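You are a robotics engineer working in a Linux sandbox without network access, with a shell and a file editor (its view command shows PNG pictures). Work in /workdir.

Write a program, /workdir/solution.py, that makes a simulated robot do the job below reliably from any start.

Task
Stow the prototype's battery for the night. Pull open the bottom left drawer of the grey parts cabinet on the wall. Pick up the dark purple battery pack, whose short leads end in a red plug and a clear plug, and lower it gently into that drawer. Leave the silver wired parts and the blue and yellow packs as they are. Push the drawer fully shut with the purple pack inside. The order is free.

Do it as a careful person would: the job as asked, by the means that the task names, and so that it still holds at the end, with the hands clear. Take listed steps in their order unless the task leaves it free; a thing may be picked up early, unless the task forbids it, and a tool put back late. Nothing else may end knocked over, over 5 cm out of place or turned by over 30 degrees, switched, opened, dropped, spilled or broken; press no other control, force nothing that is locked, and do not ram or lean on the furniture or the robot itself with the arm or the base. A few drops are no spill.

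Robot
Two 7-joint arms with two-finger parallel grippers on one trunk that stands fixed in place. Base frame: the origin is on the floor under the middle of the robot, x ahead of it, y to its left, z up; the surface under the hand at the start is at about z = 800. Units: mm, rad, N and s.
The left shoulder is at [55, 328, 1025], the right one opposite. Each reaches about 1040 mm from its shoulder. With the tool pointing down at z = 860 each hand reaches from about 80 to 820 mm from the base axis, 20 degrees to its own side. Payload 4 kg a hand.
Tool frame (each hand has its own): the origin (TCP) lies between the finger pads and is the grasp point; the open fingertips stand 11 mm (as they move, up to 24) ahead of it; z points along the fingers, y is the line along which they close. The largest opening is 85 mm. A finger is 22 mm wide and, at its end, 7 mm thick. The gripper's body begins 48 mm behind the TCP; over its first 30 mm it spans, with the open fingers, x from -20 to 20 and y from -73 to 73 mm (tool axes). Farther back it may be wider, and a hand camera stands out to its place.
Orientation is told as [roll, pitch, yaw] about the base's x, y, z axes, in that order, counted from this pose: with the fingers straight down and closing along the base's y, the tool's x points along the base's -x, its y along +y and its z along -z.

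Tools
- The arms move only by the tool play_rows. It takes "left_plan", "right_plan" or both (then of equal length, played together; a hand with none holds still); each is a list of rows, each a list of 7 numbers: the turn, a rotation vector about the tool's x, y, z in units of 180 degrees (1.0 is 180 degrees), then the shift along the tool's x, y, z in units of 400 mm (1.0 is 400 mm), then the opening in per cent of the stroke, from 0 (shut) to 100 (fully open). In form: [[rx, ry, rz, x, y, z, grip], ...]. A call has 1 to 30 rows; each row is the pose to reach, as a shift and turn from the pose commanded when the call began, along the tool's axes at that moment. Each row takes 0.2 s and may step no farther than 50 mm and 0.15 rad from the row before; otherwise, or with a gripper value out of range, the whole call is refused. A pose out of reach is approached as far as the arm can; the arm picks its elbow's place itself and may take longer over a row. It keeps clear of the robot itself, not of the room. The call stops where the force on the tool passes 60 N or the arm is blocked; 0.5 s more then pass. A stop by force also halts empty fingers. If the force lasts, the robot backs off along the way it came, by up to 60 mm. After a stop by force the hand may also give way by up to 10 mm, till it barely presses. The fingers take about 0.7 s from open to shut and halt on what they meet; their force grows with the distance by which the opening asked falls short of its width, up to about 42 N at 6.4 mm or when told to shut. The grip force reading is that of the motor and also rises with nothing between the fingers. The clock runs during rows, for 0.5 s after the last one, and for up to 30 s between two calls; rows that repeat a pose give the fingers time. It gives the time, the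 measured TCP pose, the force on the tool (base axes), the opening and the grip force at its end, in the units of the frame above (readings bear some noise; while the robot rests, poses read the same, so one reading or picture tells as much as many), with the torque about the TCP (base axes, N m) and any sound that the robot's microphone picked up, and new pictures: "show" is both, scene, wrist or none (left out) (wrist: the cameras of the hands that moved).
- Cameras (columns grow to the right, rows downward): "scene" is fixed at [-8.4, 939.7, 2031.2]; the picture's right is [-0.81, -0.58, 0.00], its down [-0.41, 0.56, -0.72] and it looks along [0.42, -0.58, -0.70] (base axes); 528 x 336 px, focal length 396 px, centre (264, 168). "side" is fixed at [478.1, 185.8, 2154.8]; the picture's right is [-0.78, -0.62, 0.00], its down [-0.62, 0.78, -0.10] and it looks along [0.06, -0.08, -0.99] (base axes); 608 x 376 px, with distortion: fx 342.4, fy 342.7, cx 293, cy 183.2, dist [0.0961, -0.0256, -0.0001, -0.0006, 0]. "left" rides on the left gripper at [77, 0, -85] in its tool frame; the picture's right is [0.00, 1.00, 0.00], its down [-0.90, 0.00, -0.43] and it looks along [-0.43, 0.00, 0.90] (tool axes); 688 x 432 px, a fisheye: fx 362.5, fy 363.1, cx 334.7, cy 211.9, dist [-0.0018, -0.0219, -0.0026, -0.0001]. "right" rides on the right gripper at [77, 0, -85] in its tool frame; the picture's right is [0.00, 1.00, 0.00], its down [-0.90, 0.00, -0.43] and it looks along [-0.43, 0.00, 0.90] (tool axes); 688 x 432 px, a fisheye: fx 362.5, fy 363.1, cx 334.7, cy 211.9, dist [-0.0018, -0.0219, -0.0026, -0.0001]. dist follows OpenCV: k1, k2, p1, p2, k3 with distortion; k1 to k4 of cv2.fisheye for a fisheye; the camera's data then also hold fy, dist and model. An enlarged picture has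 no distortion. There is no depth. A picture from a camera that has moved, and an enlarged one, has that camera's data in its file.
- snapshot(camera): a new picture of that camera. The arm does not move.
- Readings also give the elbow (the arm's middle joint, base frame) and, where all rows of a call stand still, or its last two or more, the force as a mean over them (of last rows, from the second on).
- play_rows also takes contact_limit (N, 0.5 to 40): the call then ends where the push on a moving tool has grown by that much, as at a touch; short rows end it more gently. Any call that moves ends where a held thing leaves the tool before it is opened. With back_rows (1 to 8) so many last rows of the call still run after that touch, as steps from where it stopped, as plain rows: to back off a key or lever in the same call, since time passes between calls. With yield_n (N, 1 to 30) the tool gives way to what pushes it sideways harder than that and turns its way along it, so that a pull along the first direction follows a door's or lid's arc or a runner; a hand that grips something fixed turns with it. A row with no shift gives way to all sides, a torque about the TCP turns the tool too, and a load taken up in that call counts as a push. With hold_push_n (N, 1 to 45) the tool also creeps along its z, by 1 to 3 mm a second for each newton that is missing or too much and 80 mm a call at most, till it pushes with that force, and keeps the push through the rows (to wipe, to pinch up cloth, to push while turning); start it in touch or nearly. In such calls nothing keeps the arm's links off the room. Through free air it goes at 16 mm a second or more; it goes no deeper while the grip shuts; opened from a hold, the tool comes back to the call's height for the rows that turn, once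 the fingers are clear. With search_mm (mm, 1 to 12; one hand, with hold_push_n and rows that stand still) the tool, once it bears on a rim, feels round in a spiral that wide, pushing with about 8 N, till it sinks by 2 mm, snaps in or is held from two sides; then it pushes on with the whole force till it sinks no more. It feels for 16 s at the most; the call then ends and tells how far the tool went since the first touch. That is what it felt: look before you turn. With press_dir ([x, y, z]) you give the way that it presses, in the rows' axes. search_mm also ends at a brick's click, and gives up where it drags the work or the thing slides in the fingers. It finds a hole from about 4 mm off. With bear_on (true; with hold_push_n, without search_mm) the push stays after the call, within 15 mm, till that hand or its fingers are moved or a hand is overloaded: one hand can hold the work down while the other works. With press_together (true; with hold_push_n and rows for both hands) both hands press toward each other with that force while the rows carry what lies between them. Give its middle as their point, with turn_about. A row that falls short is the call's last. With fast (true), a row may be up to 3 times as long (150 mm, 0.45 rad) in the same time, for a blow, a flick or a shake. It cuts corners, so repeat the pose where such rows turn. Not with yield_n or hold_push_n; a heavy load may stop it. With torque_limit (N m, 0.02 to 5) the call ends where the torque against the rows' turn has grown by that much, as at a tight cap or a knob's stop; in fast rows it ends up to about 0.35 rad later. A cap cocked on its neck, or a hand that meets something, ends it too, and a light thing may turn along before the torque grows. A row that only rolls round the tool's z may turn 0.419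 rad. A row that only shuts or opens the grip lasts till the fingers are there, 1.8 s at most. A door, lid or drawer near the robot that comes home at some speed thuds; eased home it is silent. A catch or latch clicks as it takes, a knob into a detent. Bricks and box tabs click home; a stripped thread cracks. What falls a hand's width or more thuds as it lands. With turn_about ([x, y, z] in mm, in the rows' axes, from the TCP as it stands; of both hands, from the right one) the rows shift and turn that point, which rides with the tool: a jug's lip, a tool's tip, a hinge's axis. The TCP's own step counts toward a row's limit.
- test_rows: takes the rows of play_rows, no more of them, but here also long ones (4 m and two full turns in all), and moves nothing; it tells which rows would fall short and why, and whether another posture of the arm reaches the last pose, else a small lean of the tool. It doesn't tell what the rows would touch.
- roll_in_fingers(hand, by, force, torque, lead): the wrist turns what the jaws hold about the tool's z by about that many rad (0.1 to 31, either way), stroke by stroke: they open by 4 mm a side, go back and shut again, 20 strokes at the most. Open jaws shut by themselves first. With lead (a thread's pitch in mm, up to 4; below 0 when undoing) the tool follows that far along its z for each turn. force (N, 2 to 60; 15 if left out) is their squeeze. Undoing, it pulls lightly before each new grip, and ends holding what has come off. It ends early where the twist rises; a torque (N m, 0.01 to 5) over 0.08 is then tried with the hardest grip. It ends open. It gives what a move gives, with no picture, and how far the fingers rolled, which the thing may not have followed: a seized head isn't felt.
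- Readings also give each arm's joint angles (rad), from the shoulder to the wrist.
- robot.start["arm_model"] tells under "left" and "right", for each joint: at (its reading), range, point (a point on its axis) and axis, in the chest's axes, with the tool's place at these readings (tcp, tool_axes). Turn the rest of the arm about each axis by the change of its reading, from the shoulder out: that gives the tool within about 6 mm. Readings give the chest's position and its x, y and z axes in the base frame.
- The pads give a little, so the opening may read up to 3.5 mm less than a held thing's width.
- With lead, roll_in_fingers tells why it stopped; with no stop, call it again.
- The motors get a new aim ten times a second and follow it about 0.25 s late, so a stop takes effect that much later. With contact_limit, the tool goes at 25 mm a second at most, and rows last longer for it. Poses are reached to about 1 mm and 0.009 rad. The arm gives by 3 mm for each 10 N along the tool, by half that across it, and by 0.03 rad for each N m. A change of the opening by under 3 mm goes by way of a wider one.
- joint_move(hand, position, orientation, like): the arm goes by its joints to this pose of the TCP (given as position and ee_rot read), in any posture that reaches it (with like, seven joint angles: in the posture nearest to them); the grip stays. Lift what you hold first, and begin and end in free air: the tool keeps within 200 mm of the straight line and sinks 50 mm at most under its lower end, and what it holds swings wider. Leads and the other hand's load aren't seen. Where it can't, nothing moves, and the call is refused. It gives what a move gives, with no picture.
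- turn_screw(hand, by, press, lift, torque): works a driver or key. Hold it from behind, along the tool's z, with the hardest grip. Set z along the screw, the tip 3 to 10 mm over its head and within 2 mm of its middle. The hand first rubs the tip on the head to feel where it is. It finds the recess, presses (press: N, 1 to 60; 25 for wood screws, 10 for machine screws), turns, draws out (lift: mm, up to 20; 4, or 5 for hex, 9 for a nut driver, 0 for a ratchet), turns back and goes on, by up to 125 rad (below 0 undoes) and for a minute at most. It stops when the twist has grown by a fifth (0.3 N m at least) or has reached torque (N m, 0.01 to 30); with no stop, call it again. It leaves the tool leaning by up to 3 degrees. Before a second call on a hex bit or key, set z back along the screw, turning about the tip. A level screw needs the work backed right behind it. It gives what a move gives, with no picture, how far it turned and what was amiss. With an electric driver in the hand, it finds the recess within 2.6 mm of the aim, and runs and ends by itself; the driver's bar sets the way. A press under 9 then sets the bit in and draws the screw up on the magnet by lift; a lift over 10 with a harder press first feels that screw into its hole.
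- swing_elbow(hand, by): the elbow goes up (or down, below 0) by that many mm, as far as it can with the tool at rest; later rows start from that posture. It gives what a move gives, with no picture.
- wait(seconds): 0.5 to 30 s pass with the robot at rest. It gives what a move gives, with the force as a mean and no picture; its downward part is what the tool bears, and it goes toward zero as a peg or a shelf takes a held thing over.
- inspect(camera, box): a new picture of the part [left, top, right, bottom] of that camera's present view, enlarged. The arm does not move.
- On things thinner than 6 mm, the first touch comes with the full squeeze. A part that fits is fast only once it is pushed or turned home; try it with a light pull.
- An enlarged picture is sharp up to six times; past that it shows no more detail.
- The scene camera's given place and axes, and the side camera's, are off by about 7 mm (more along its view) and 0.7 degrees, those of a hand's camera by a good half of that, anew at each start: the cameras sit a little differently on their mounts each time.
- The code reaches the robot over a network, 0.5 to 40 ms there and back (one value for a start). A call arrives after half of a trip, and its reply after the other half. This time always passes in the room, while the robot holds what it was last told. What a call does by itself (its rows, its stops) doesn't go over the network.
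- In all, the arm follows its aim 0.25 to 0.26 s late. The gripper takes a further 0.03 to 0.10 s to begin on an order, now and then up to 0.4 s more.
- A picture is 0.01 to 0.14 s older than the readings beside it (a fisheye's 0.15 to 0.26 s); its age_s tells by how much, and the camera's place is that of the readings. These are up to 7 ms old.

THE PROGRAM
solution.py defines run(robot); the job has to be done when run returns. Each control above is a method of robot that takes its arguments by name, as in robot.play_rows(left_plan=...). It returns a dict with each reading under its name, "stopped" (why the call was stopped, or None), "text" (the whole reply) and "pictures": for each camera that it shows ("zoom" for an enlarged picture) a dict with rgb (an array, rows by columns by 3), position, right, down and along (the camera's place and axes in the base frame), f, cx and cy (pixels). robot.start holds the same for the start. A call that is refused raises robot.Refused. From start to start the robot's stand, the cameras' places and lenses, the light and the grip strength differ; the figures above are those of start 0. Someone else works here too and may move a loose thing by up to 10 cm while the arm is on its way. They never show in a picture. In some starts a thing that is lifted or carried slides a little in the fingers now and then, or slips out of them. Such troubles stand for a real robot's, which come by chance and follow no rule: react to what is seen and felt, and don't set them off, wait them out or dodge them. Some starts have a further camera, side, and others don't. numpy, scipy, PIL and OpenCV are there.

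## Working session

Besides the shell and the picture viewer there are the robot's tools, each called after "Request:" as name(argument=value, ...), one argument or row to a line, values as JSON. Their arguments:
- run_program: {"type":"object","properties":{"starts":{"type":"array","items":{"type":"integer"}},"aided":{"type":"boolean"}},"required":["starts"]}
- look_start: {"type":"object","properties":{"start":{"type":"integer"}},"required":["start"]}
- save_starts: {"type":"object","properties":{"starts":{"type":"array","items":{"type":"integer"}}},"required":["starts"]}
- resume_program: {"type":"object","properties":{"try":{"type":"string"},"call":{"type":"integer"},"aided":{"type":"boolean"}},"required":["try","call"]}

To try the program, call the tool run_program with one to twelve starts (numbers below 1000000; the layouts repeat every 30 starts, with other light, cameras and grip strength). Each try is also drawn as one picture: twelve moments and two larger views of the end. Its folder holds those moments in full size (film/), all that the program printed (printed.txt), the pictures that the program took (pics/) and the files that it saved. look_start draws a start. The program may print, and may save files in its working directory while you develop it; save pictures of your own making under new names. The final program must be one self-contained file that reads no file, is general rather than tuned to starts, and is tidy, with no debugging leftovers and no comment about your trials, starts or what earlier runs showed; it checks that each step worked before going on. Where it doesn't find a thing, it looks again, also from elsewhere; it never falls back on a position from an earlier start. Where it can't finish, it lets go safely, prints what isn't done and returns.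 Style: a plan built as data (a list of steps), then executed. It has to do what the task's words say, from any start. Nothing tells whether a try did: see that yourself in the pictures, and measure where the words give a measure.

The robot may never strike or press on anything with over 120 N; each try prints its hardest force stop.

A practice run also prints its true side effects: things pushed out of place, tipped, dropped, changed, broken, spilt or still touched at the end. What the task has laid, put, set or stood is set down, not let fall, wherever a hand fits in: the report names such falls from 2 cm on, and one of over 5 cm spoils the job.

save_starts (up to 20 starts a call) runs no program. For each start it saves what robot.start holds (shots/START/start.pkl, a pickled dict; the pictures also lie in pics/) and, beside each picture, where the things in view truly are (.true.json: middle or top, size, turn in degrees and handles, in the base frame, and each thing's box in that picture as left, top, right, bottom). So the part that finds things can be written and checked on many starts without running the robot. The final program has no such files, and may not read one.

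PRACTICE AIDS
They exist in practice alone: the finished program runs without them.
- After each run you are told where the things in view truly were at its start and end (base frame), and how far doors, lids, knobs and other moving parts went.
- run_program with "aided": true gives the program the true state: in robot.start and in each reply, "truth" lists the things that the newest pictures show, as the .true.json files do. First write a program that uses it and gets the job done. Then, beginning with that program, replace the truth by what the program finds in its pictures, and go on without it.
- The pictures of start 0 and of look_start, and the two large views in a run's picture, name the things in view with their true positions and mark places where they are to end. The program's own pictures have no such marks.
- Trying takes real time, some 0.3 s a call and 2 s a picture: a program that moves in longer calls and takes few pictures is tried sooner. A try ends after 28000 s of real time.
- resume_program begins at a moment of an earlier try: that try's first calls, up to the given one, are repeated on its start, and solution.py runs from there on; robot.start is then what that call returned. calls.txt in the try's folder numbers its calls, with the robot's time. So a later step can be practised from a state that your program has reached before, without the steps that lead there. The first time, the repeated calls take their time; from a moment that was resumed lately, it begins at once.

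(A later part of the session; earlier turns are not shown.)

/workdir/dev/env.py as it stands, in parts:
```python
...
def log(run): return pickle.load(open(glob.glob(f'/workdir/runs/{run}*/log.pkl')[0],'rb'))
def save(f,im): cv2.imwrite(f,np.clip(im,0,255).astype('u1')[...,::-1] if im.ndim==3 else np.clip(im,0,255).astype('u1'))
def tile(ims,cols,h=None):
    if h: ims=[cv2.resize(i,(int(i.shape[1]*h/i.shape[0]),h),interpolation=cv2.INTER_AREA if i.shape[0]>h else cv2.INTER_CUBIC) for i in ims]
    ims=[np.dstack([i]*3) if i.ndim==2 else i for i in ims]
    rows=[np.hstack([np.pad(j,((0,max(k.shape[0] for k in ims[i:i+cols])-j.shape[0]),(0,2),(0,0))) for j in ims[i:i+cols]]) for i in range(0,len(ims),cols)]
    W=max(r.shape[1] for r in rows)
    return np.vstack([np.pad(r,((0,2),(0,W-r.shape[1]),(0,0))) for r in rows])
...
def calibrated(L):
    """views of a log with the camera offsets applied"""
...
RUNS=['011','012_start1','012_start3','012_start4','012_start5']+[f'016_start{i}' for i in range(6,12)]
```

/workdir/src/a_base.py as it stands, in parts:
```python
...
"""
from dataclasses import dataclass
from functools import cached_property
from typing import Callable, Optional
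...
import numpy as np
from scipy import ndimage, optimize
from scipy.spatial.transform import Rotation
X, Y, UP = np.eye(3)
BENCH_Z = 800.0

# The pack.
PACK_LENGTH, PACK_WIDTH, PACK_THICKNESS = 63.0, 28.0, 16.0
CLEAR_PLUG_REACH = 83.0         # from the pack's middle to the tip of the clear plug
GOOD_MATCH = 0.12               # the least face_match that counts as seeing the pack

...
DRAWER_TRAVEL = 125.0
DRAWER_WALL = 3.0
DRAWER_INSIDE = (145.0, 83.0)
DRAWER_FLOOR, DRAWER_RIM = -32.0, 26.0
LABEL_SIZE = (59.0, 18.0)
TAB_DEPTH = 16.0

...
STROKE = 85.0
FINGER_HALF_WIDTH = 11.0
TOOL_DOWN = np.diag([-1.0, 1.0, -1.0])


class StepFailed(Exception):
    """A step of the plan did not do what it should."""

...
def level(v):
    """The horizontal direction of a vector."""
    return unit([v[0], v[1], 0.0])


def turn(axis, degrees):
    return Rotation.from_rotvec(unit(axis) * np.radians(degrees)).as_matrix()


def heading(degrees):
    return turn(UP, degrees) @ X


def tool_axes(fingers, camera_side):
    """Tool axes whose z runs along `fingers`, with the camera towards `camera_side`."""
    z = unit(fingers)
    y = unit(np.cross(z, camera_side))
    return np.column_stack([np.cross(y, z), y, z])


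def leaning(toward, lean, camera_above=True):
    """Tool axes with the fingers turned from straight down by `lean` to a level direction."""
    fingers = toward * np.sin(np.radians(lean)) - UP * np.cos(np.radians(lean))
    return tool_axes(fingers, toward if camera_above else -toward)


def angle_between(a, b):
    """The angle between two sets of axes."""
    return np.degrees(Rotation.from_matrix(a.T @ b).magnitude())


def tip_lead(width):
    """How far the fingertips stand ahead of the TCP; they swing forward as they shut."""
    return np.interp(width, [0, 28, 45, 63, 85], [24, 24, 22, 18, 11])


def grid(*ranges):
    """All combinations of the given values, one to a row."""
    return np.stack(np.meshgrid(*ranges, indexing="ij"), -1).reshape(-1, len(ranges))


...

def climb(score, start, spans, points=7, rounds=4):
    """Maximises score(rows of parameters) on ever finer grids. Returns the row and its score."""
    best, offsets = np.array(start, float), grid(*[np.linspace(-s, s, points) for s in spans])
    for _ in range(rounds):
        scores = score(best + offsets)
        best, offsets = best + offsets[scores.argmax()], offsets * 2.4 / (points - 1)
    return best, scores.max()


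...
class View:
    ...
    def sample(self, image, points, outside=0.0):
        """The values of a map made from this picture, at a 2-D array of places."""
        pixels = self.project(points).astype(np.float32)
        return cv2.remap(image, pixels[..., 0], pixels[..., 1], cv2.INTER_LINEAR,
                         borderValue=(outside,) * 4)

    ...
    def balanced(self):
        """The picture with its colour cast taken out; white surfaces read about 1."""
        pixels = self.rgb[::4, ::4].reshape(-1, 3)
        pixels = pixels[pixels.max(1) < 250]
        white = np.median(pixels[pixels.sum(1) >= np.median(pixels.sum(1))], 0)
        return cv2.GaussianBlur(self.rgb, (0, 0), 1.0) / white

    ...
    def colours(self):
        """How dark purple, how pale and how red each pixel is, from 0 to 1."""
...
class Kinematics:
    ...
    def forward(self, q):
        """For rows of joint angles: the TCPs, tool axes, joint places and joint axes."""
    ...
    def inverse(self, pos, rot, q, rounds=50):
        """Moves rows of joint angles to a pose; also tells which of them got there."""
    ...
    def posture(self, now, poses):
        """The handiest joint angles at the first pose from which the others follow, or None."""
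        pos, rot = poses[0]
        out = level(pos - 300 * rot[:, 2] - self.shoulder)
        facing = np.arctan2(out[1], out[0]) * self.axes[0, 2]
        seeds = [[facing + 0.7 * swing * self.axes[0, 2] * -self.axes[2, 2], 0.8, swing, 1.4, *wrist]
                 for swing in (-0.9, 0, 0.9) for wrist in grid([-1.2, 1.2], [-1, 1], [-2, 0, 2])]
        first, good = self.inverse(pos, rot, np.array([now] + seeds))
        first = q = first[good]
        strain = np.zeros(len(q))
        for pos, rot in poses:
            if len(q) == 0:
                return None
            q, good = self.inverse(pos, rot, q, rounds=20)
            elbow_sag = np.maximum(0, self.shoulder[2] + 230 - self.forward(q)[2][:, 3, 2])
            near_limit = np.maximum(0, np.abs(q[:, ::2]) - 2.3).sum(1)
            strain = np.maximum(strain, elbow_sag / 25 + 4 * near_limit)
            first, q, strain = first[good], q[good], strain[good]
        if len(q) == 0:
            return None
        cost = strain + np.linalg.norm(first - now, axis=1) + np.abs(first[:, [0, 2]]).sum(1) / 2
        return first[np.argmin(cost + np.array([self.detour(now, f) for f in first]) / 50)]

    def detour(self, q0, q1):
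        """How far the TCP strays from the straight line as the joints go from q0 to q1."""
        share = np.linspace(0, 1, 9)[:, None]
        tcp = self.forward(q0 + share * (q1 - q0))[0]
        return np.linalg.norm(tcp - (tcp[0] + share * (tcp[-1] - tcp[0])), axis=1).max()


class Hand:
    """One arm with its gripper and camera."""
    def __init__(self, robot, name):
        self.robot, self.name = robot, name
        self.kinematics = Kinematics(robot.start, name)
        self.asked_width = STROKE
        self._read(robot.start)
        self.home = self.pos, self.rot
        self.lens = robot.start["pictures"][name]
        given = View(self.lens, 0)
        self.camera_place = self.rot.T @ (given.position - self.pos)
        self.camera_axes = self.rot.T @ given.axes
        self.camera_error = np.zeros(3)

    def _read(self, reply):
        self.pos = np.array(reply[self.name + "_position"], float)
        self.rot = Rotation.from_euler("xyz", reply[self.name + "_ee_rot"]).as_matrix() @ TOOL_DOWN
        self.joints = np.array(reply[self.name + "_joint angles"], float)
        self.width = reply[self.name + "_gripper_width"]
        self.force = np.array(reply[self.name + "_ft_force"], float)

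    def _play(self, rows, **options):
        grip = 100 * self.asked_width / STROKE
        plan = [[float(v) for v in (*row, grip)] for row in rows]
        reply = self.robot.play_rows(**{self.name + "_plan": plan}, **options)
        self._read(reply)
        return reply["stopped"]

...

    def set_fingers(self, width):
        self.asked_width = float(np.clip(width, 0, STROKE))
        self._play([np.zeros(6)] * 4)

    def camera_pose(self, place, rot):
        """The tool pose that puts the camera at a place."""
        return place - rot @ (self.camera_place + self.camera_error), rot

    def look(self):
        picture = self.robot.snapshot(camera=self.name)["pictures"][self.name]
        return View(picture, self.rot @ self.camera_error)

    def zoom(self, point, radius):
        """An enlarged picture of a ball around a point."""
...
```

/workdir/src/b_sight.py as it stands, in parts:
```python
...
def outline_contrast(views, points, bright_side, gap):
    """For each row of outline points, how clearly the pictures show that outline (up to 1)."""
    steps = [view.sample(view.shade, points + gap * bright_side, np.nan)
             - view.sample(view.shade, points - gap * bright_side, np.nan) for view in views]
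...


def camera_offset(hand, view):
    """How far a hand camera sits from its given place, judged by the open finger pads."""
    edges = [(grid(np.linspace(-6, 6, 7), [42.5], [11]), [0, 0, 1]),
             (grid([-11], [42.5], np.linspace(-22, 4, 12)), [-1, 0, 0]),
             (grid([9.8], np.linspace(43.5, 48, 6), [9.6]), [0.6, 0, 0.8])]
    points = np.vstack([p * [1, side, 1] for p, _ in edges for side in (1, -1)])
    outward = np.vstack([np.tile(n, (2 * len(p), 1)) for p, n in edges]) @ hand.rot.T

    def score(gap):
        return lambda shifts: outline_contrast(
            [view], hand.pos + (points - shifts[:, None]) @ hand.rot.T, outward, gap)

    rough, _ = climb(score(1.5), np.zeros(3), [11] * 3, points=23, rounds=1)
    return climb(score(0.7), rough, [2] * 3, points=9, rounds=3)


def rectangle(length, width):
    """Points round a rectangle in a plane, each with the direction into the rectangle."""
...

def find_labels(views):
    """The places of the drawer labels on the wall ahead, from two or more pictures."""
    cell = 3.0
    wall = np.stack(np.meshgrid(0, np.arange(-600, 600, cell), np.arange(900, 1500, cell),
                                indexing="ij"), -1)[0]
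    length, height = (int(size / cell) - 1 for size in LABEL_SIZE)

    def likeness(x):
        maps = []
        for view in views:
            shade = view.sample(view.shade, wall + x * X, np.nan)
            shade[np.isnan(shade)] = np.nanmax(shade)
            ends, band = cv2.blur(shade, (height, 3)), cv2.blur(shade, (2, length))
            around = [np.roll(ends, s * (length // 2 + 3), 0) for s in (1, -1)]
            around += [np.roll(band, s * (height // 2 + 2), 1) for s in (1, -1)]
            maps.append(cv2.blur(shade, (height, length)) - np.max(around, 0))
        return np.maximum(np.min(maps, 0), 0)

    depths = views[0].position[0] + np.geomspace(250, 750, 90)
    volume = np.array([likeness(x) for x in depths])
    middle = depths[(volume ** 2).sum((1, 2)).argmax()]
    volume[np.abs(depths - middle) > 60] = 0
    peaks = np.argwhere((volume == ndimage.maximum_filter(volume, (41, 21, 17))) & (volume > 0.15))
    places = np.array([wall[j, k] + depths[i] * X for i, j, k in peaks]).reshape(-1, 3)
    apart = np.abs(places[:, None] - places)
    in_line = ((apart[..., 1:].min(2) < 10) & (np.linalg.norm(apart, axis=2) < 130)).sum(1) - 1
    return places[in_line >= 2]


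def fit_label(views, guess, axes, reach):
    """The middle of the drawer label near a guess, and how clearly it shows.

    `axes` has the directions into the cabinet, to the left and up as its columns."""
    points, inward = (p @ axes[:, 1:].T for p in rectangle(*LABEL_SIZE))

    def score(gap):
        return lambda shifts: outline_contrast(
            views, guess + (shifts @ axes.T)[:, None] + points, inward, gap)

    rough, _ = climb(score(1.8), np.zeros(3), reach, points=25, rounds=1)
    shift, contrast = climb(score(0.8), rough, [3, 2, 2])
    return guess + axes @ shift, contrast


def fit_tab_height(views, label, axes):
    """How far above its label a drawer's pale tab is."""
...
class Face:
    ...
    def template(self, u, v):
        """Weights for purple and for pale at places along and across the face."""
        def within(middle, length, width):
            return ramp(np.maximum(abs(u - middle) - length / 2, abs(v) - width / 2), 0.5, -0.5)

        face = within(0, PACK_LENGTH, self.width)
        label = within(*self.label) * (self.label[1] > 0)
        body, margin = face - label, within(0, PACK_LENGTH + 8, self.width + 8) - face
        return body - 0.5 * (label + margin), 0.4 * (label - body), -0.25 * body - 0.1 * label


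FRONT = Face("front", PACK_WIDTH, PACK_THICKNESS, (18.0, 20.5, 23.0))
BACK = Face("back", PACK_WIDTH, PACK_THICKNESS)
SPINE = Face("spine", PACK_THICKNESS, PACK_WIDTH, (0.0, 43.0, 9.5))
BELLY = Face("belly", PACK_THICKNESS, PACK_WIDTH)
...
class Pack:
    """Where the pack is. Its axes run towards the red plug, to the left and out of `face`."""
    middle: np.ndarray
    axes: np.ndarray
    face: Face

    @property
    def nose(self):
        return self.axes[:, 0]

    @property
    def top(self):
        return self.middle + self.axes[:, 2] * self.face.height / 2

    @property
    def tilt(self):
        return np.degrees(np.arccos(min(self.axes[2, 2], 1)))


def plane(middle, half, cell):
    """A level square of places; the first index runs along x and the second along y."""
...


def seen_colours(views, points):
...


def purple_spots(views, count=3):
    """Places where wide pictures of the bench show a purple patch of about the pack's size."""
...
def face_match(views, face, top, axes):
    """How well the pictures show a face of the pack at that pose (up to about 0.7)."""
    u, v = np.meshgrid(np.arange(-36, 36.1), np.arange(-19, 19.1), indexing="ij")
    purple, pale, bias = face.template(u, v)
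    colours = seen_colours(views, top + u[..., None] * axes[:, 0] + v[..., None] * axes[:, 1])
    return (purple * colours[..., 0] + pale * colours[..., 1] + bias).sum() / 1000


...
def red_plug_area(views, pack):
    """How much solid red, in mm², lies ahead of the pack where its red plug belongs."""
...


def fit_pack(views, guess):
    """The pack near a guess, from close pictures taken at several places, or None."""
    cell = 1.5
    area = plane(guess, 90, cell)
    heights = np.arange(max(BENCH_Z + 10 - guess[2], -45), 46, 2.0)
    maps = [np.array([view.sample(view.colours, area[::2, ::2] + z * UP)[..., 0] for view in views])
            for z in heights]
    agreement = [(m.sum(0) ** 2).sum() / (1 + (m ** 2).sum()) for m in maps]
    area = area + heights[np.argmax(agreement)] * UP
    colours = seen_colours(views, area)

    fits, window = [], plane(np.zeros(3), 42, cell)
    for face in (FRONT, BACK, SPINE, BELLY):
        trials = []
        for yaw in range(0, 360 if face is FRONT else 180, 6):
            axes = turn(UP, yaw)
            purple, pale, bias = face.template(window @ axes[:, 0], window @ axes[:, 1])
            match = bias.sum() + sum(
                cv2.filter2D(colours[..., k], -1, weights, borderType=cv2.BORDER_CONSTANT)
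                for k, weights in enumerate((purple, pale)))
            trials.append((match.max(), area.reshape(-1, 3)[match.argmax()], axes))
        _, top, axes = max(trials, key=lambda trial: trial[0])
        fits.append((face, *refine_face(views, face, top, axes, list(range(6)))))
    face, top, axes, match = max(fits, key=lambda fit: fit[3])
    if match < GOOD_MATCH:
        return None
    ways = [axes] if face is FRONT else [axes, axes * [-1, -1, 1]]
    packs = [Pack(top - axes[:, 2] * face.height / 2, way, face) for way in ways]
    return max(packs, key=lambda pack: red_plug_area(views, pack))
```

```bash
cd /workdir && cat > /tmp/b.py <<'E'
exec(open('/workdir/dev/env.py').read())
ims=[]
for run in ('011','016_start10'):
    vs=calibrated(log(run))
    for v in vs('wall'):
        z,y=np.meshgrid(np.arange(1370,1030,-.8),np.arange(170,-310,-.8),indexing='ij')
        ims.append(v.sample(v.rgb,np.dstack([y*0+881,y,z]))*1.3)
    for v in vs('tab'):
        z,y=np.meshgrid(np.arange(1140,1055,-.2),np.arange(136,16,-.2),indexing='ij')
        im=v.sample(v.rgb,np.dstack([y*0+881,y,z]))*1.3
        cv2.rectangle(im,(int((136-76-29.5)/.2),int((1140-1095)/.2)),(int((136-76+29.5)/.2),int((1140-1077)/.2)),(255,0,0),1);ims.append(im)
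save('/workdir/view/a.png',tile(ims,4,380))
E
python /tmp/b.py
```

```text
(no output)
```

View /workdir/view/a.png

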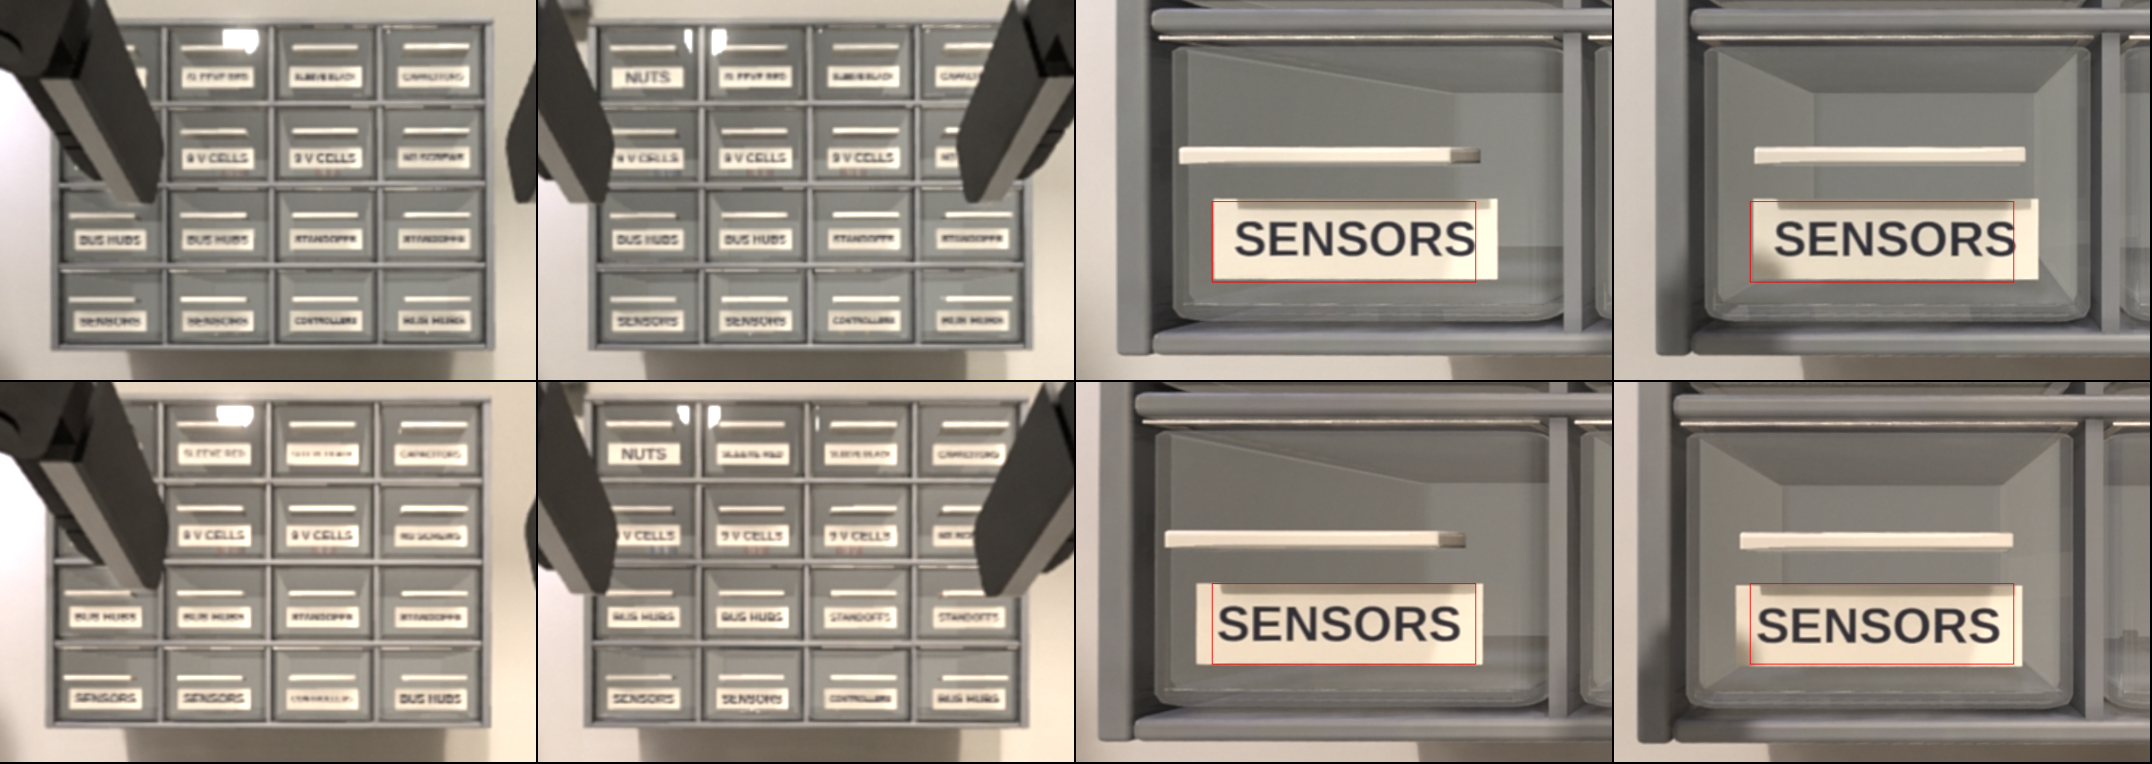

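```bash
cd /workdir && sed -i 's/^LABEL_SIZE = (59.0, 18.0)/LABEL_SIZE = (64.0, 18.0)/; s/^TAB_DEPTH = 16.0/TAB_DEPTH, TAB_ABOVE_LABEL = 16.0, 18.0/' src/a_base.py && python - <<'E'
s=open('/workdir/src/b_sight.py').read()
old=s[s.index("def find_labels(views):"):s.index("def fit_label(")]
new='''def find_labels(views):
    """The places of the drawer labels on the wall ahead, from two or more pictures."""
    cell = 3.0
    wall = grid([0], np.arange(-600, 600, cell), np.arange(900, 1500, cell)).reshape(400, 200, 3)
    across, up = np.meshgrid(np.arange(-42, 43, cell), np.arange(-15, 31, cell), indexing="ij")
    label = (abs(across) < LABEL_SIZE[0] / 2) & (abs(up) < LABEL_SIZE[1] / 2)
    lettering = (abs(across) < 26) & (abs(up) < 4)
    tab = (abs(across) < 28) & (abs(up - TAB_ABOVE_LABEL) < 2)
    front = cv2.GaussianBlur(np.float32(label - 0.6 * lettering + 0.8 * tab), (0, 0), 0.6)

    def likeness(x):
        return np.maximum(0, np.min([cv2.matchTemplate(
            view.sample(view.shade, wall + x * X), front, cv2.TM_CCOEFF_NORMED) for view in views], 0))

    depths = views[0].position[0] + np.geomspace(280, 700, 80)
    volume = np.array([likeness(x) for x in depths])
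    volume[np.abs(depths - depths[(volume ** 6).sum((1, 2)).argmax()]) > 50] = 0
    peaks = np.argwhere((volume == ndimage.maximum_filter(volume, (41, 21, 17))) & (volume > 0.5))
    places = np.array([wall[j, k] + [depths[i], -across.min(), -up.min()] for i, j, k in peaks])
    places = places.reshape(-1, 3)
    apart = np.abs(places[:, None] - places)
    in_line = ((apart[..., 1:].min(2) < 10) & (np.linalg.norm(apart, axis=2) < 130)).sum(1) - 1
    return places[in_line >= 1]


'''
open('/workdir/src/b_sight.py','w').write(s.replace(old,new))
E
cat > /tmp/b.py <<'E'
exec(open('/workdir/dev/env.py').read())
for run in RUNS:
    vs=calibrated(log(run));t=time.time()
    P=find_labels(vs('wall'));t1=time.time()-t
    low=P[P[:,2]<P[:,2].min()+30];g=low[low[:,1].argmax()]
    sl=np.polyfit(P[:,1],P[:,0],1)[0]
    Q=np.array([fit_label(vs('wall'),p,np.eye(3),[12,5,5])[0] for p in low]);s2=np.polyfit(Q[:,1],Q[:,0],1)[0]
    lab,c=fit_label(vs('tab'),g,np.eye(3),[24,12,12])
    print(run,len(P),g,'yaw',np.degrees([sl,s2]).round(2),Q[:,0].mean().round(1),'|',lab-[881,76,1086],round(c,2),fit_tab_height(vs('tab'),lab,np.eye(3)).round(1),round(t1,2),round(time.time()-t,2))
    for tag in('cradle','edge'):
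        v=vs(tag);v=[v[0],v[2],v[4]] if len(v)==5 else v[:3]
        if not v: continue
        k=v[0].r['truth']['purple battery pack'];t=time.time()
        p=fit_pack(v,np.array(k['centre'])+[8,-10,15])
        print('      ',tag,p.face.name,p.middle-k['centre'],round((np.degrees(np.arctan2(p.nose[1],p.nose[0]))-k['yaw']+180)%360-180,1),'tilt',p.tilt.round(1),k['tilt'],'m',face_match(v,p.face,p.top,p.axes).round(2),'red',red_plug_area(v,p).round(),red_plug_area(v,Pack(p.middle,p.axes*[-1,-1,1],p.face)).round(),round(time.time()-t,1))
E
python /tmp/b.py
```

```text
011 18 [ 876.78   69.   1083.  ] yaw [3.12 0.6 ] 876.0 | [-0.53 -2.87  0.8 ] 0.45 18.4 3.15 5.88
       cradle front [-1.92 -2.67 -5.72] -0.6 tilt 6.1 0 m 0.56 red 108.0 23.0 2.8
012_start1 16 [ 875.9   72.  1086. ] yaw [1.83 0.31] 875.8 | [0.1  0.29 0.83] 0.4 18.8 3.22 5.82
       cradle front [ 2.62 -1.02 -4.75] -0.3 tilt 4.0 0 m 0.58 red 113.0 28.0 3.2
       edge spine [-0.59 -0.18 -2.06] 0.1 tilt 4.9 90 m 0.2 red 91.0 5.0 2.6
012_start3 11 [1116.02  312.    939.  ] yaw [-0.07 -5.21] 1134.9 | [ 231.57  222.79 -157.4 ] 0.15 13.4 3.33 5.07
       cradle front [-0.76  2.28 -4.07] 0.2 tilt 3.8 0 m 0.61 red 111.0 32.0 3.0
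       edge spine [ 2.17  1.29 -2.49] -0.3 tilt 2.7 90 m 0.25 red 89.0 4.0 3.3
012_start4 12 [1124.52  327.    933.  ] yaw [ 0.4  11.23] 1130.0 | [ 226.05  241.88 -157.48] 0.1 13.2 3.41 5.03
       cradle front [-0.98  2.56 -4.87] -0.1 tilt 3.8 0 m 0.57 red 112.0 26.0 3.9
012_start5 10 [1126.96  321.    936.  ] yaw [1.58 1.65] 1141.2 | [ 217.8   257.21 -159.85] 0.07 21.2 3.24 4.67
       cradle front [ 0.   -2.3  -4.58] 5.3 tilt 6.2 0 m 0.57 red 105.0 25.0 3.5
       edge spine [-0.57 -0.3  -3.94] 0.1 tilt 2.1 90 m 0.19 red 70.0 2.0 3.4
016_start6 14 [1132.2  330.   942. ] yaw [2.   3.46] 1140.9 | [ 271.1   240.17 -148.36] 0.03 23.4 3.67 5.48
       cradle front [ 2.63 -1.35 -4.05] 0.3 tilt 3.8 0 m 0.56 red 110.0 25.0 3.4
       edge back [ 0.5  -1.4  -7.65] -0.3 tilt 1.8 171 m 0.93 red 128.0 13.0 2.6
016_start7 14 [1133.04  261.    930.  ] yaw [ 0.85 15.31] 1136.6 | [ 229.18  198.32 -155.73] 0.13 13.6 3.26 4.96
       cradle front [-0.9  -2.63 -5.28] 3.3 tilt 4.1 0 m 0.56 red 110.0 25.0 3.4
       edge spine [-1.28  0.47 -3.08] 1.0 tilt 2.1 90 m 0.16 red 87.0 2.0 2.5
016_start8 18 [ 882.2   72.  1086. ] yaw [-2.75  0.9 ] 872.1 | [0.87 0.51 1.56] 0.43 19.0 3.29 6.15
       cradle front [ 1.43 -2.22 -5.66] -0.1 tilt 3.3 0 m 0.58 red 114.0 25.0 3.6
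       edge spine [-0.04 -0.27 -2.56] -0.2 tilt 2.0 90 m 0.21 red 84.0 4.0 2.5
016_start9 13 [1130.27  321.    936.  ] yaw [ 0.86 17.47] 1133.1 | [ 240.91  233.65 -160.03] 0.11 13.6 3.24 4.82
       cradle front [-1.72  1.42 -4.36] 0.2 tilt 5.8 0 m 0.59 red 113.0 21.0 3.3
       edge spine [ 1.08  1.17 -3.15] 0.1 tilt 2.9 90 m 0.22 red 91.0 4.0 2.7
016_start10 18 [1126.02  333.    936.  ] yaw [-0.27 22.02] 1124.3 | [ 237.33  243.03 -161.99] 0.1 13.8 3.15 4.76
       cradle front [ 0.01  2.27 -4.64] -0.2 tilt 5.6 0 m 0.58 red 112.0 20.0 3.0
       edge spine [-0.91  2.83 -2.79] -0.1 tilt 15.0 90 m 0.26 red 92.0 2.0 3.5
016_start11 12 [1133.13  261.    933.  ] yaw [ 0.7 -7.5] 1125.2 | [ 225.68  200.06 -154.22] 0.09 10.0 3.05 4.67
       cradle front [-0.83 -3.35 -6.51] -0.8 tilt 3.6 0 m 0.55 red 106.0 25.0 2.8
       edge spine [-1.66  1.01 -4.04] -0.3 tilt 0.9 89 m 0.19 red 74.0 1.0 2.3
```

```bash
cd /workdir && cat > /tmp/b.py <<'E'
exec(open('/workdir/dev/env.py').read())
ims=[]
for run in RUNS:
    vs=calibrated(log(run));out=run
    for tag in('cradle','edge'):
        v=vs(tag);v=[v[0],v[2],v[4]] if len(v)==5 else v[:3]
        if not v: continue
        k=v[0].r['truth']['purple battery pack'];c=np.array(k['centre']);c[2]=k['foot_top_z'][1]
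        p=fit_pack(v,c);ax=turn(UP,np.degrees(np.arctan2(p.nose[1],p.nose[0])))
        uu,vv=np.meshgrid(np.arange(-31,31,.5),np.arange(-p.face.width/2+1,p.face.width/2-1,.5))
        zs=np.arange(-8,8,.25);sc=[]
        for z in zs:
            P=np.r_[p.top[:2],c[2]+z]+uu[...,None]*ax[:,0]+vv[...,None]*ax[:,1]
            m=np.array([w.sample(w.colours,P)[...,1] for w in v]);sc.append(m.var(0).mean())
        z=zs[np.argmin(sc)];out+=f' {tag} {z}'
        uu,vv=np.meshgrid(np.arange(-36,36,.2),np.arange(18,-18,-.2))
        P=np.r_[p.top[:2],c[2]+z]+uu[...,None]*ax[:,0]+vv[...,None]*ax[:,1]
        ims.append((p.face.name,seen_colours(v,P)))
    print(out)
o=[]
for n,f in (('front',FRONT),('spine',SPINE),('back',BACK)):
    m=np.mean([i for k,i in ims if k==n],0);im=(m[...,[2,1,0]]*255).astype('u1').copy()
    for mid,l,w in((0,63,f.width),f.label): cv2.rectangle(im,(int((36+mid-l/2)/.2),int((18-w/2)/.2)),(int((36+mid+l/2)/.2),int((18+w/2)/.2)),(255,255,255),1)
    o.append(im)
save('/workdir/view/a.png',tile(o,3,300))
E
python /tmp/b.py
```

```text
011 cradle -2.5
012_start1 cradle -1.75 edge -1.25
012_start3 cradle -0.75 edge -1.25
012_start4 cradle -1.25
012_start5 cradle -0.25 edge -1.75
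016_start6 cradle -0.25 edge -5.0
016_start7 cradle -1.5 edge -1.75
016_start8 cradle -1.75 edge -1.5
016_start9 cradle -0.25 edge -1.25
016_start10 cradle -1.0 edge -2.5
016_start11 cradle -3.0 edge -3.5
```

View /workdir/view/a.png

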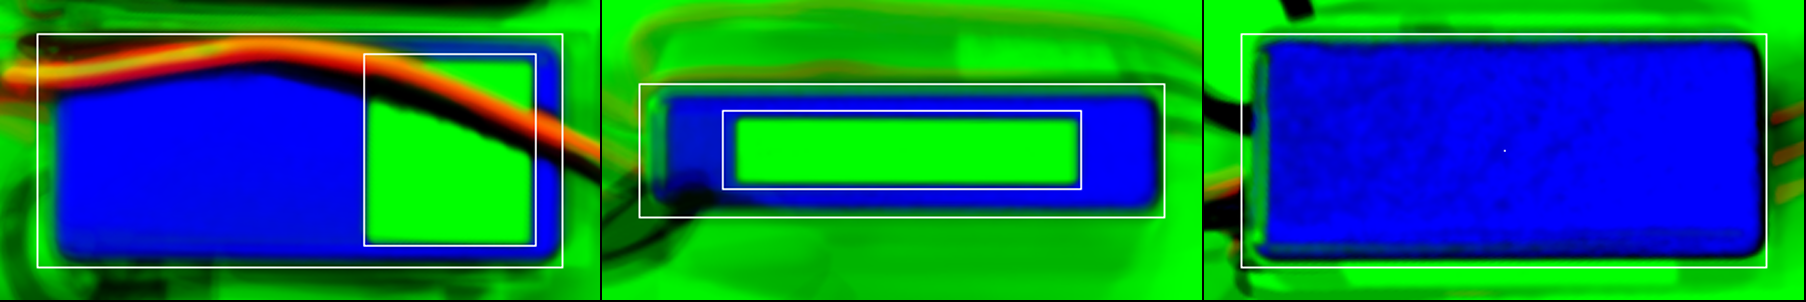

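```bash
cd /workdir && python - <<'E'
s=open('/workdir/src/b_sight.py').read()
s=s.replace("[42.5]","[43.1]").replace("np.linspace(43.5, 48, 6)","np.linspace(44, 48.5, 6)")
s=s.replace("face = within(0, PACK_LENGTH, self.width)","face = within(0, PACK_LENGTH - 2.8, self.width - 2.4)    # its edges are rounded")
s=s.replace("(18.0, 20.5, 23.0)","(17.2, 19.5, 22.0)").replace("(0.0, 43.0, 9.5)","(0.0, 41.0, 8.0)")
old=s[s.index("    front = cv2.GaussianBlur(np.float32(label"):s.index("    depths = views[0]")]
new='''    front = cv2.GaussianBlur(np.float32(label - 0.6 * lettering + 0.8 * tab), (0, 0), 0.6)
    ends = front - front.mean(0)    # long level edges do not match this

    def likeness(x):
        shades = [view.sample(view.shade, wall + x * X) for view in views]
        return np.maximum(0, np.min([cv2.matchTemplate(shade, template, cv2.TM_CCOEFF_NORMED) * gain
                                     for shade in shades for template, gain in ((front, 1), (ends, 1.6))], 0))

'''
s=s.replace(old,new)
open('/workdir/src/b_sight.py','w').write(s)
E
cat > dev/ev1.py <<'E'
exec(open('/workdir/dev/env.py').read())
for run in RUNS:
    vs=calibrated(log(run));t=time.time()
    if 'w' in sys.argv[1]:
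        P=find_labels(vs('wall'));t1=time.time()-t
        low=P[P[:,2]<P[:,2].min()+30];g=low[low[:,1].argmax()]
        sl=np.polyfit(P[:,1],P[:,0],1)[0]
        Q=np.array([fit_label(vs('wall'),p,np.eye(3),[12,5,5])[0] for p in low]);s2=np.polyfit(Q[:,1],Q[:,0],1)[0]
        lab,c=fit_label(vs('tab'),g,np.eye(3),[24,12,12])
        print(run,len(P),g,'yaw',np.degrees([sl,s2]).round(2),Q[:,0].mean().round(1),'|',lab-[881,76,1086],round(c,2),fit_tab_height(vs('tab'),lab,np.eye(3)).round(1),round(t1,2),round(time.time()-t,2))
    for tag in('cradle','edge') if 'p' in sys.argv[1] else ():
        v=vs(tag);v=[v[0],v[2],v[4]] if len(v)==5 else v[:3]
        if not v: continue
        k=v[0].r['truth']['purple battery pack'];t=time.time()
        p=fit_pack(v,np.array(k['centre'])+[8,-10,15])
        print('      ',tag,p.face.name,p.middle-k['centre'],round((np.degrees(np.arctan2(p.nose[1],p.nose[0]))-k['yaw']+180)%360-180,1),'tilt',p.tilt.round(1),k['tilt'],'m',face_match(v,p.face,p.top,p.axes).round(2),round(time.time()-t,1))
E
python dev/ev1.py wp
```

```text
011 12 [ 875.06   69.   1083.  ] yaw [3.05 0.55] 873.2 | [-1.96 -3.84  0.78] 0.45 18.4 3.65 6.4
       cradle front [-2.69 -2.95 -1.08] 0.7 tilt 2.1 0 m 0.58 2.9
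012_start1 13 [ 874.21   72.   1086.  ] yaw [ 0.72 -0.02] 874.2 | [-1.36 -0.56  0.83] 0.4 18.8 4.0 7.25
       cradle front [ 2.05 -1.5  -0.52] 2.2 tilt 3.8 0 m 0.58 2.8
       edge spine [-0.52 -1.28 -0.51] -0.3 tilt 1.2 90 m 0.27 3.0
012_start3 12 [ 870.13   69.   1086.  ] yaw [ 3.43 -0.02] 878.0 | [-4.24 -1.4   1.11] 0.44 18.4 4.13 6.83
       cradle front [-0.94  1.94 -0.86] 1.9 tilt 1.6 0 m 0.61 2.4
       edge spine [ 1.7   0.17 -0.38] -0.6 tilt 0.6 90 m 0.31 2.8
012_start4 12 [ 867.89   69.   1086.  ] yaw [ 3.74 -1.17] 870.6 | [-1.95 -0.94  0.02] 0.42 19.0 3.93 6.95
       cradle front [-1.09  2.18 -0.61] 2.0 tilt 2.6 0 m 0.58 2.5
012_start5 12 [ 880.97   72.   1086.  ] yaw [5.46 0.68] 877.4 | [-1.77  0.33  1.93] 0.43 18.8 4.94 8.09
       cradle front [ 0.91 -2.45 -0.52] 4.5 tilt 2.8 0 m 0.58 2.9
       edge spine [-0.69 -0.01 -1.01] -0.6 tilt 2.0 90 m 0.26 2.9
016_start6 12 [ 875.57   72.   1089.  ] yaw [ 1.13 -0.66] 875.2 | [-1.32  0.93  0.72] 0.44 18.8 3.99 6.78
       cradle front [ 1.95 -1.67 -0.45] 2.8 tilt 2.7 0 m 0.57 3.1
       edge back [-0.57 -2.21 -3.37] -0.4 tilt 2.5 171 m 0.95 3.2
016_start7 12 [ 876.63   72.   1083.  ] yaw [ 2.52 -0.33] 876.2 | [-0.5  -2.59  0.83] 0.46 19.0 4.18 7.07
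       cradle front [-0.83 -2.8  -1.01] 2.9 tilt 3.8 0 m 0.57 2.8
       edge spine [-1.76 -0.6  -0.88] 0.4 tilt 1.6 90 m 0.23 3.1
016_start8 11 [ 864.98   66.   1086.  ] yaw [4.44 1.27] 874.0 | [-0.86 -0.93  1.56] 0.43 18.8 4.13 7.06
       cradle front [ 1.29 -2.43 -1.33] 1.7 tilt 1.7 0 m 0.59 3.0
       edge spine [-0.36 -1.4  -0.76] -0.5 tilt 0.7 90 m 0.29 3.2
016_start9 12 [ 878.85   72.   1086.  ] yaw [4.4  0.35] 875.2 | [-2.12 -1.04  0.54] 0.42 18.8 4.27 7.14
       cradle front [-1.54  1.19 -0.39] 2.2 tilt 2.2 0 m 0.59 3.2
       edge spine [ 0.34 -0.02 -0.54] -0.4 tilt 0.8 90 m 0.3 2.7
016_start10 13 [ 872.61   72.   1086.  ] yaw [0.96 0.18] 873.8 | [-1.96 -0.05 -0.27] 0.44 18.8 3.9 6.8
       cradle front [ 0.21  2.08 -1.01] 0.6 tilt 1.2 0 m 0.6 3.1
       edge spine [ 1.36  0.35 -1.43] -0.4 tilt 1.1 90 m 0.29 3.0
016_start11 12 [ 882.09   69.   1083.  ] yaw [5.27 0.89] 874.8 | [-0.74 -1.49  0.44] 0.39 18.8 3.99 6.89
       cradle front [-1.06 -3.54 -2.27] 1.1 tilt 2.2 0 m 0.57 3.1
       edge spine [-2.13  0.11 -2.43] -0.7 tilt 0.7 89 m 0.25 3.1
```

```bash
cd /workdir && python - <<'E'
s=open('src/a_base.py').read()
# constants
s=s.replace("CLEAR_PLUG_REACH = 83.0         # from the pack's middle to the tip of the clear plug\n","CLEAR_PLUG_REACH = 83.0         # from the pack's middle to the tip of the clear plug\n")
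s=s.replace("BENCH_Z = 800.0\n","BENCH_Z = 800.0\nFREE_AIR_Z = BENCH_Z + 230      # joint moves sag, so they begin and end at least this high\n")
s=s.replace('''def tip_lead(width):''','''def raised(pose, by):
    return pose[0] + by * UP, pose[1]


def in_stages(poses, most=35.0):
    """The poses, with others put between them so that no turn exceeds `most`."""
    stages = [poses[0]]
    for (p0, r0), (p1, r1) in zip(poses, poses[1:]):
        spin, count = Rotation.from_matrix(r0.T @ r1).as_rotvec(), int(angle_between(r0, r1) / most) + 1
        stages += [(p0 + (p1 - p0) * k / count, r0 @ Rotation.from_rotvec(spin * k / count).as_matrix())
                   for k in range(1, count + 1)]
    return stages


def tip_lead(width):''')
s=s.replace('''        for pos, rot in poses:
            if len(q) == 0:''','''        for pos, rot in in_stages(poses):
            if len(q) == 0:''')
old=s[s.index("    def _play(self, rows, **options):"):s.index("    def set_fingers(self, width):")]
new='''    def _row(self, pos, rot):
        spin = Rotation.from_matrix(self.rot.T @ rot).as_rotvec()
        return np.concatenate([spin / np.pi, self.rot.T @ (pos - self.pos) / 400])

    def _plan(self, rows):
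        grip = 100 * self.asked_width / STROKE
        return {self.name + "_plan": [[float(v) for v in (*row, grip)] for row in rows]}

    def _play(self, rows, **options):
        reply = self.robot.play_rows(**self._plan(rows), **options)
        self._read(reply)
        return reply["stopped"]

    def move(self, pos, rot=None, step=35.0, **options):
        """Goes in a straight line, `step` a row. Returns why it was stopped, if it was."""
        rot = self.rot if rot is None else rot
        while True:
            whole = self._row(pos, rot)
            count = int(max(np.linalg.norm(pos - self.pos) / step,
                            angle_between(rot, self.rot) / 6.5)) + 1
            rows = [whole * k / count for k in range(1, min(count, 28) + 1)]
            before = self.pos, self.rot
            stopped = self._play(rows + rows[-1:] * 2, **options)
            if stopped or count <= 28:
                return stopped
            if np.linalg.norm(before[0] - self.pos) + angle_between(before[1], self.rot) < 5:
                return "at the end of its reach"

    def reach(self, pos, rot=None, step=35.0, within=5.0, **options):
        """A straight move that has to arrive."""
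        rot = self.rot if rot is None else rot
        for _ in range(3):
            stopped = self.move(pos, rot, step, **options)
            if stopped:
                raise StepFailed(f"the {self.name} hand was {stopped.split(';')[0]}")
            miss, twist = np.linalg.norm(pos - self.pos), angle_between(rot, self.rot)
            if miss < within and twist < within:
                return
        if miss > within + 3 or twist > within + 2:
            raise StepFailed(f"the {self.name} hand cannot reach {np.round(pos)}")

    def can_reach(self, poses):
        return self.kinematics.posture(self.joints, poses) is not None

    def can_follow(self, poses):
        """Whether straight moves lead through the poses from the arm's present posture."""
        rows = [self._row(*pose) for pose in in_stages([(self.pos, self.rot), *poses], 60)[1:]]
        return "every row is in reach" in self.robot.test_rows(**self._plan(rows))["text"]

    def go(self, poses, step=35.0):
        """Goes through free air to the first pose, in a posture that suits the others too."""
        if not (self.posture_chosen and self.can_follow(poses)):
            self._change_posture(poses)
        self.reach(*poses[0], step)

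    def _change_posture(self, poses):
        pos, rot = poses[0]
        if pos[2] < FREE_AIR_Z:
            pos = np.array([pos[0], pos[1], FREE_AIR_Z])
            rot = tool_axes(rot[:, 2] - UP, rot[:, 0])
        posture = self.kinematics.posture(self.joints, [(pos, rot), *poses])
        if posture is None:
            raise StepFailed(f"the {self.name} hand has no posture for {np.round(poses[0][0])}")
        self.rise(FREE_AIR_Z)
        self._joint_move(pos, rot, posture, splits=2)
        self.posture_chosen = True

    def _joint_move(self, pos, rot, posture, splits):
        """A joint move; one that strays far from the straight line or is refused goes in halves."""
        if splits == 0 or self.kinematics.detour(self.joints, posture) < 120:
            orientation = Rotation.from_matrix(rot @ TOOL_DOWN.T).as_euler("xyz")
            try:
                reply = self.robot.joint_move(hand=self.name, position=pos.tolist(),
                                              orientation=orientation.tolist(), like=posture.tolist())
            except self.robot.Refused:
                if splits == 0:
                    raise
            else:
                self._read(reply)
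                if reply["stopped"]:
                    raise StepFailed(f"the {self.name} hand was {reply['stopped'].split(';')[0]}")
                return
        halfway = (self.joints + posture)[None] / 2
        middle = (self.pos + pos) / 2, self.kinematics.forward(halfway)[1][0]
        self._joint_move(*middle, self.kinematics.inverse(*middle, halfway)[0][0], splits - 1)
        self._joint_move(pos, rot, posture, splits - 1)

    def rise(self, height):
        """Goes straight up to a height, if it is lower, and turns more upright as it does."""
        if self.pos[2] < height - 5:
            upright = tool_axes(self.rot[:, 2] - UP * (height - self.pos[2]) / 200, self.rot[:, 0])
            self.move(np.array([*self.pos[:2], height]), upright)

'''
s=s.replace(old,new)
s=s.replace("        self.asked_width = STROKE\n","        self.asked_width = STROKE\n        self.posture_chosen = False\n")
s=s.replace('''def climb(score, start, spans, points=7, rounds=4):''','''def climb(score, start, spans, points=7, rounds=4):''')
open('src/a_base.py','w').write(s)

s=open('src/b_sight.py').read()
s=s.replace('''    rough, _ = climb(score(1.8), np.zeros(3), reach, points=25, rounds=1)''','''    rough, _ = climb(score(1.8), np.zeros(3), reach, points=13, rounds=1)''')
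s=s.replace('''        """Weights for purple and for pale at places along and across the face."""''','''        """Weights for the three colours at places along and across the face, and an offset."""''')
s=s.replace('''        return body - 0.5 * (label + margin), 0.4 * (label - body), -0.25 * body - 0.1 * label
''','''        weights = np.dstack([body - 0.5 * (label + margin), 0.4 * (label - body), 0.7 * body])
        return weights, -(0.25 * body + 0.1 * label).sum()
''')
s=s.replace('''    purple, pale, bias = face.template(u, v)
''','''    weights, offset = face.template(u, v)
''').replace("return (purple * colours[..., 0] + pale * colours[..., 1] + bias).sum() / 1000","return ((weights * colours).sum() + offset) / 1000")
s=s.replace('''            purple, pale, bias = face.template(window @ axes[:, 0], window @ axes[:, 1])
            match = bias.sum() + sum(
                cv2.filter2D(colours[..., k], -1, weights, borderType=cv2.BORDER_CONSTANT)
                for k, weights in enumerate((purple, pale)))
''','''            weights, offset = face.template(window @ axes[:, 0], window @ axes[:, 1])
            match = offset + sum(cv2.filter2D(colours[..., k], -1, weights[..., k],
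                                              borderType=cv2.BORDER_CONSTANT) for k in range(3))
''')
s=s.replace('''    @property
    def tilt(self):
        return np.degrees(np.arccos(min(self.axes[2, 2], 1)))
''','''    @property
    def tilt(self):
        return np.degrees(np.arccos(min(self.axes[2, 2], 1)))

    @property
    def bottom_z(self):
        return self.middle[2] - self.face.height / 2
''')
s=s.replace('''    ways = [axes] if face is FRONT''','''    if axes[2, 2] > np.cos(np.radians(7)):
        axes = np.column_stack([level(axes[:, 0]), np.cross(UP, level(axes[:, 0])), UP])
    ways = [axes] if face is FRONT''')
s+='''

class BenchMap:
    """How far each place on the bench is from the nearest thing, edge or unseen part."""
    CELL = 5.0

    def __init__(self, views):
        self.places = plane(np.array([500.0, 350.0, BENCH_Z]), 550, self.CELL)
        bare = np.zeros(self.places.shape[:2], bool)
        for view in views:
            rough = cv2.morphologyEx(view.shade, cv2.MORPH_GRADIENT, np.ones((7, 7))) > 0.22
            plain = ~rough & (view.balanced.min(2) > 0.35)
            bare |= view.sample(np.float32(plain), self.places) > 0.9
        self.room = ndimage.distance_transform_edt(np.pad(bare, 1))[1:-1, 1:-1] * self.CELL

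    def room_at(self, place):
        index = np.round((place[:2] - self.places[0, 0, :2]) / self.CELL).astype(int)
        return self.room[tuple(np.clip(index, 0, len(self.room) - 1))]

    def clear_spots(self, near, count=6):
        """Roomy places some way apart, those closest to `near` first."""
        merit = 2 * np.minimum(self.room, 150) - np.linalg.norm(self.places - near, axis=2) / 2
        merit[self.room < 90] = -np.inf
        spots = []
        while len(spots) < count and merit.max() > -np.inf:
            spots.append(self.places.reshape(-1, 3)[merit.argmax()])
            merit[np.linalg.norm(self.places - spots[-1], axis=2) < 90] = -np.inf
        return spots


def fit_held_pack(view, pack):
    """A pack held by its sides, as its long label shows it now; and how clearly it does."""
    points, inward = (np.pad(p, ((0, 0), (0, 1))) for p in rectangle(*SPINE.label[1:]))
    points = points + [0, 0, SPINE.height / 2]

    def poses(slides):
        pitch = Rotation.from_rotvec(np.outer(np.radians(slides[:, 3]), Y)).as_matrix()
        return pack.middle + slides[:, :3] @ pack.axes.T, pack.axes @ pitch

    def score(gap):
        def contrast(slides):
            middles, axes = poses(slides)
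            axes = axes.transpose(0, 2, 1)
            return (outline_contrast([view], middles[:, None] + points @ axes, inward @ axes, gap)
                    - 0.001 * np.abs(slides) @ [1, 1, 1, 0.5])
        return contrast

    rough, _ = climb(score(1.2), np.zeros(4), [15, 2.5, 10, 25], points=11, rounds=1)
    slide, contrast = climb(score(0.4), rough, [3, 0.8, 3, 8], points=7, rounds=4)
    middles, axes = poses(slide[None])
    return Pack(middles[0], axes[0], pack.face), contrast
'''
open('src/b_sight.py','w').write(s)
E
cat > src/c_job.py <<'E'


# ---------------------------------------------------------------------------- the drawer and the grips

@dataclass
class Drawer:
    """The middle of the shut drawer's front at its tab's height; axes run in, left and up."""
    front: np.ndarray
    axes: np.ndarray
    out: float = 0.0

    @property
    def inward(self):
        return self.axes[:, 0]

    def at(self, inward, left=0.0, up=0.0):
        """A place counted from the front as it now stands."""
        return self.front + self.axes @ [inward - self.out, left, up]

    def local(self, places):
        return (places - self.at(0)) @ self.axes

    def is_over(self, place, margin=0.0):
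        """Whether a place is above the drawer's floor, or within a margin round it."""
        inward, left, up = self.local(place)
        return (DRAWER_WALL - margin < inward < DRAWER_WALL + DRAWER_INSIDE[0] + margin
                and abs(left) < DRAWER_INSIDE[1] / 2 + margin and up > DRAWER_FLOOR)

    def holds(self, pack):
        """Whether the pack lies on the drawer's floor, all of it well below the rim."""
        corners = pack.middle + grid(*[[-s / 2, s / 2] for s in (
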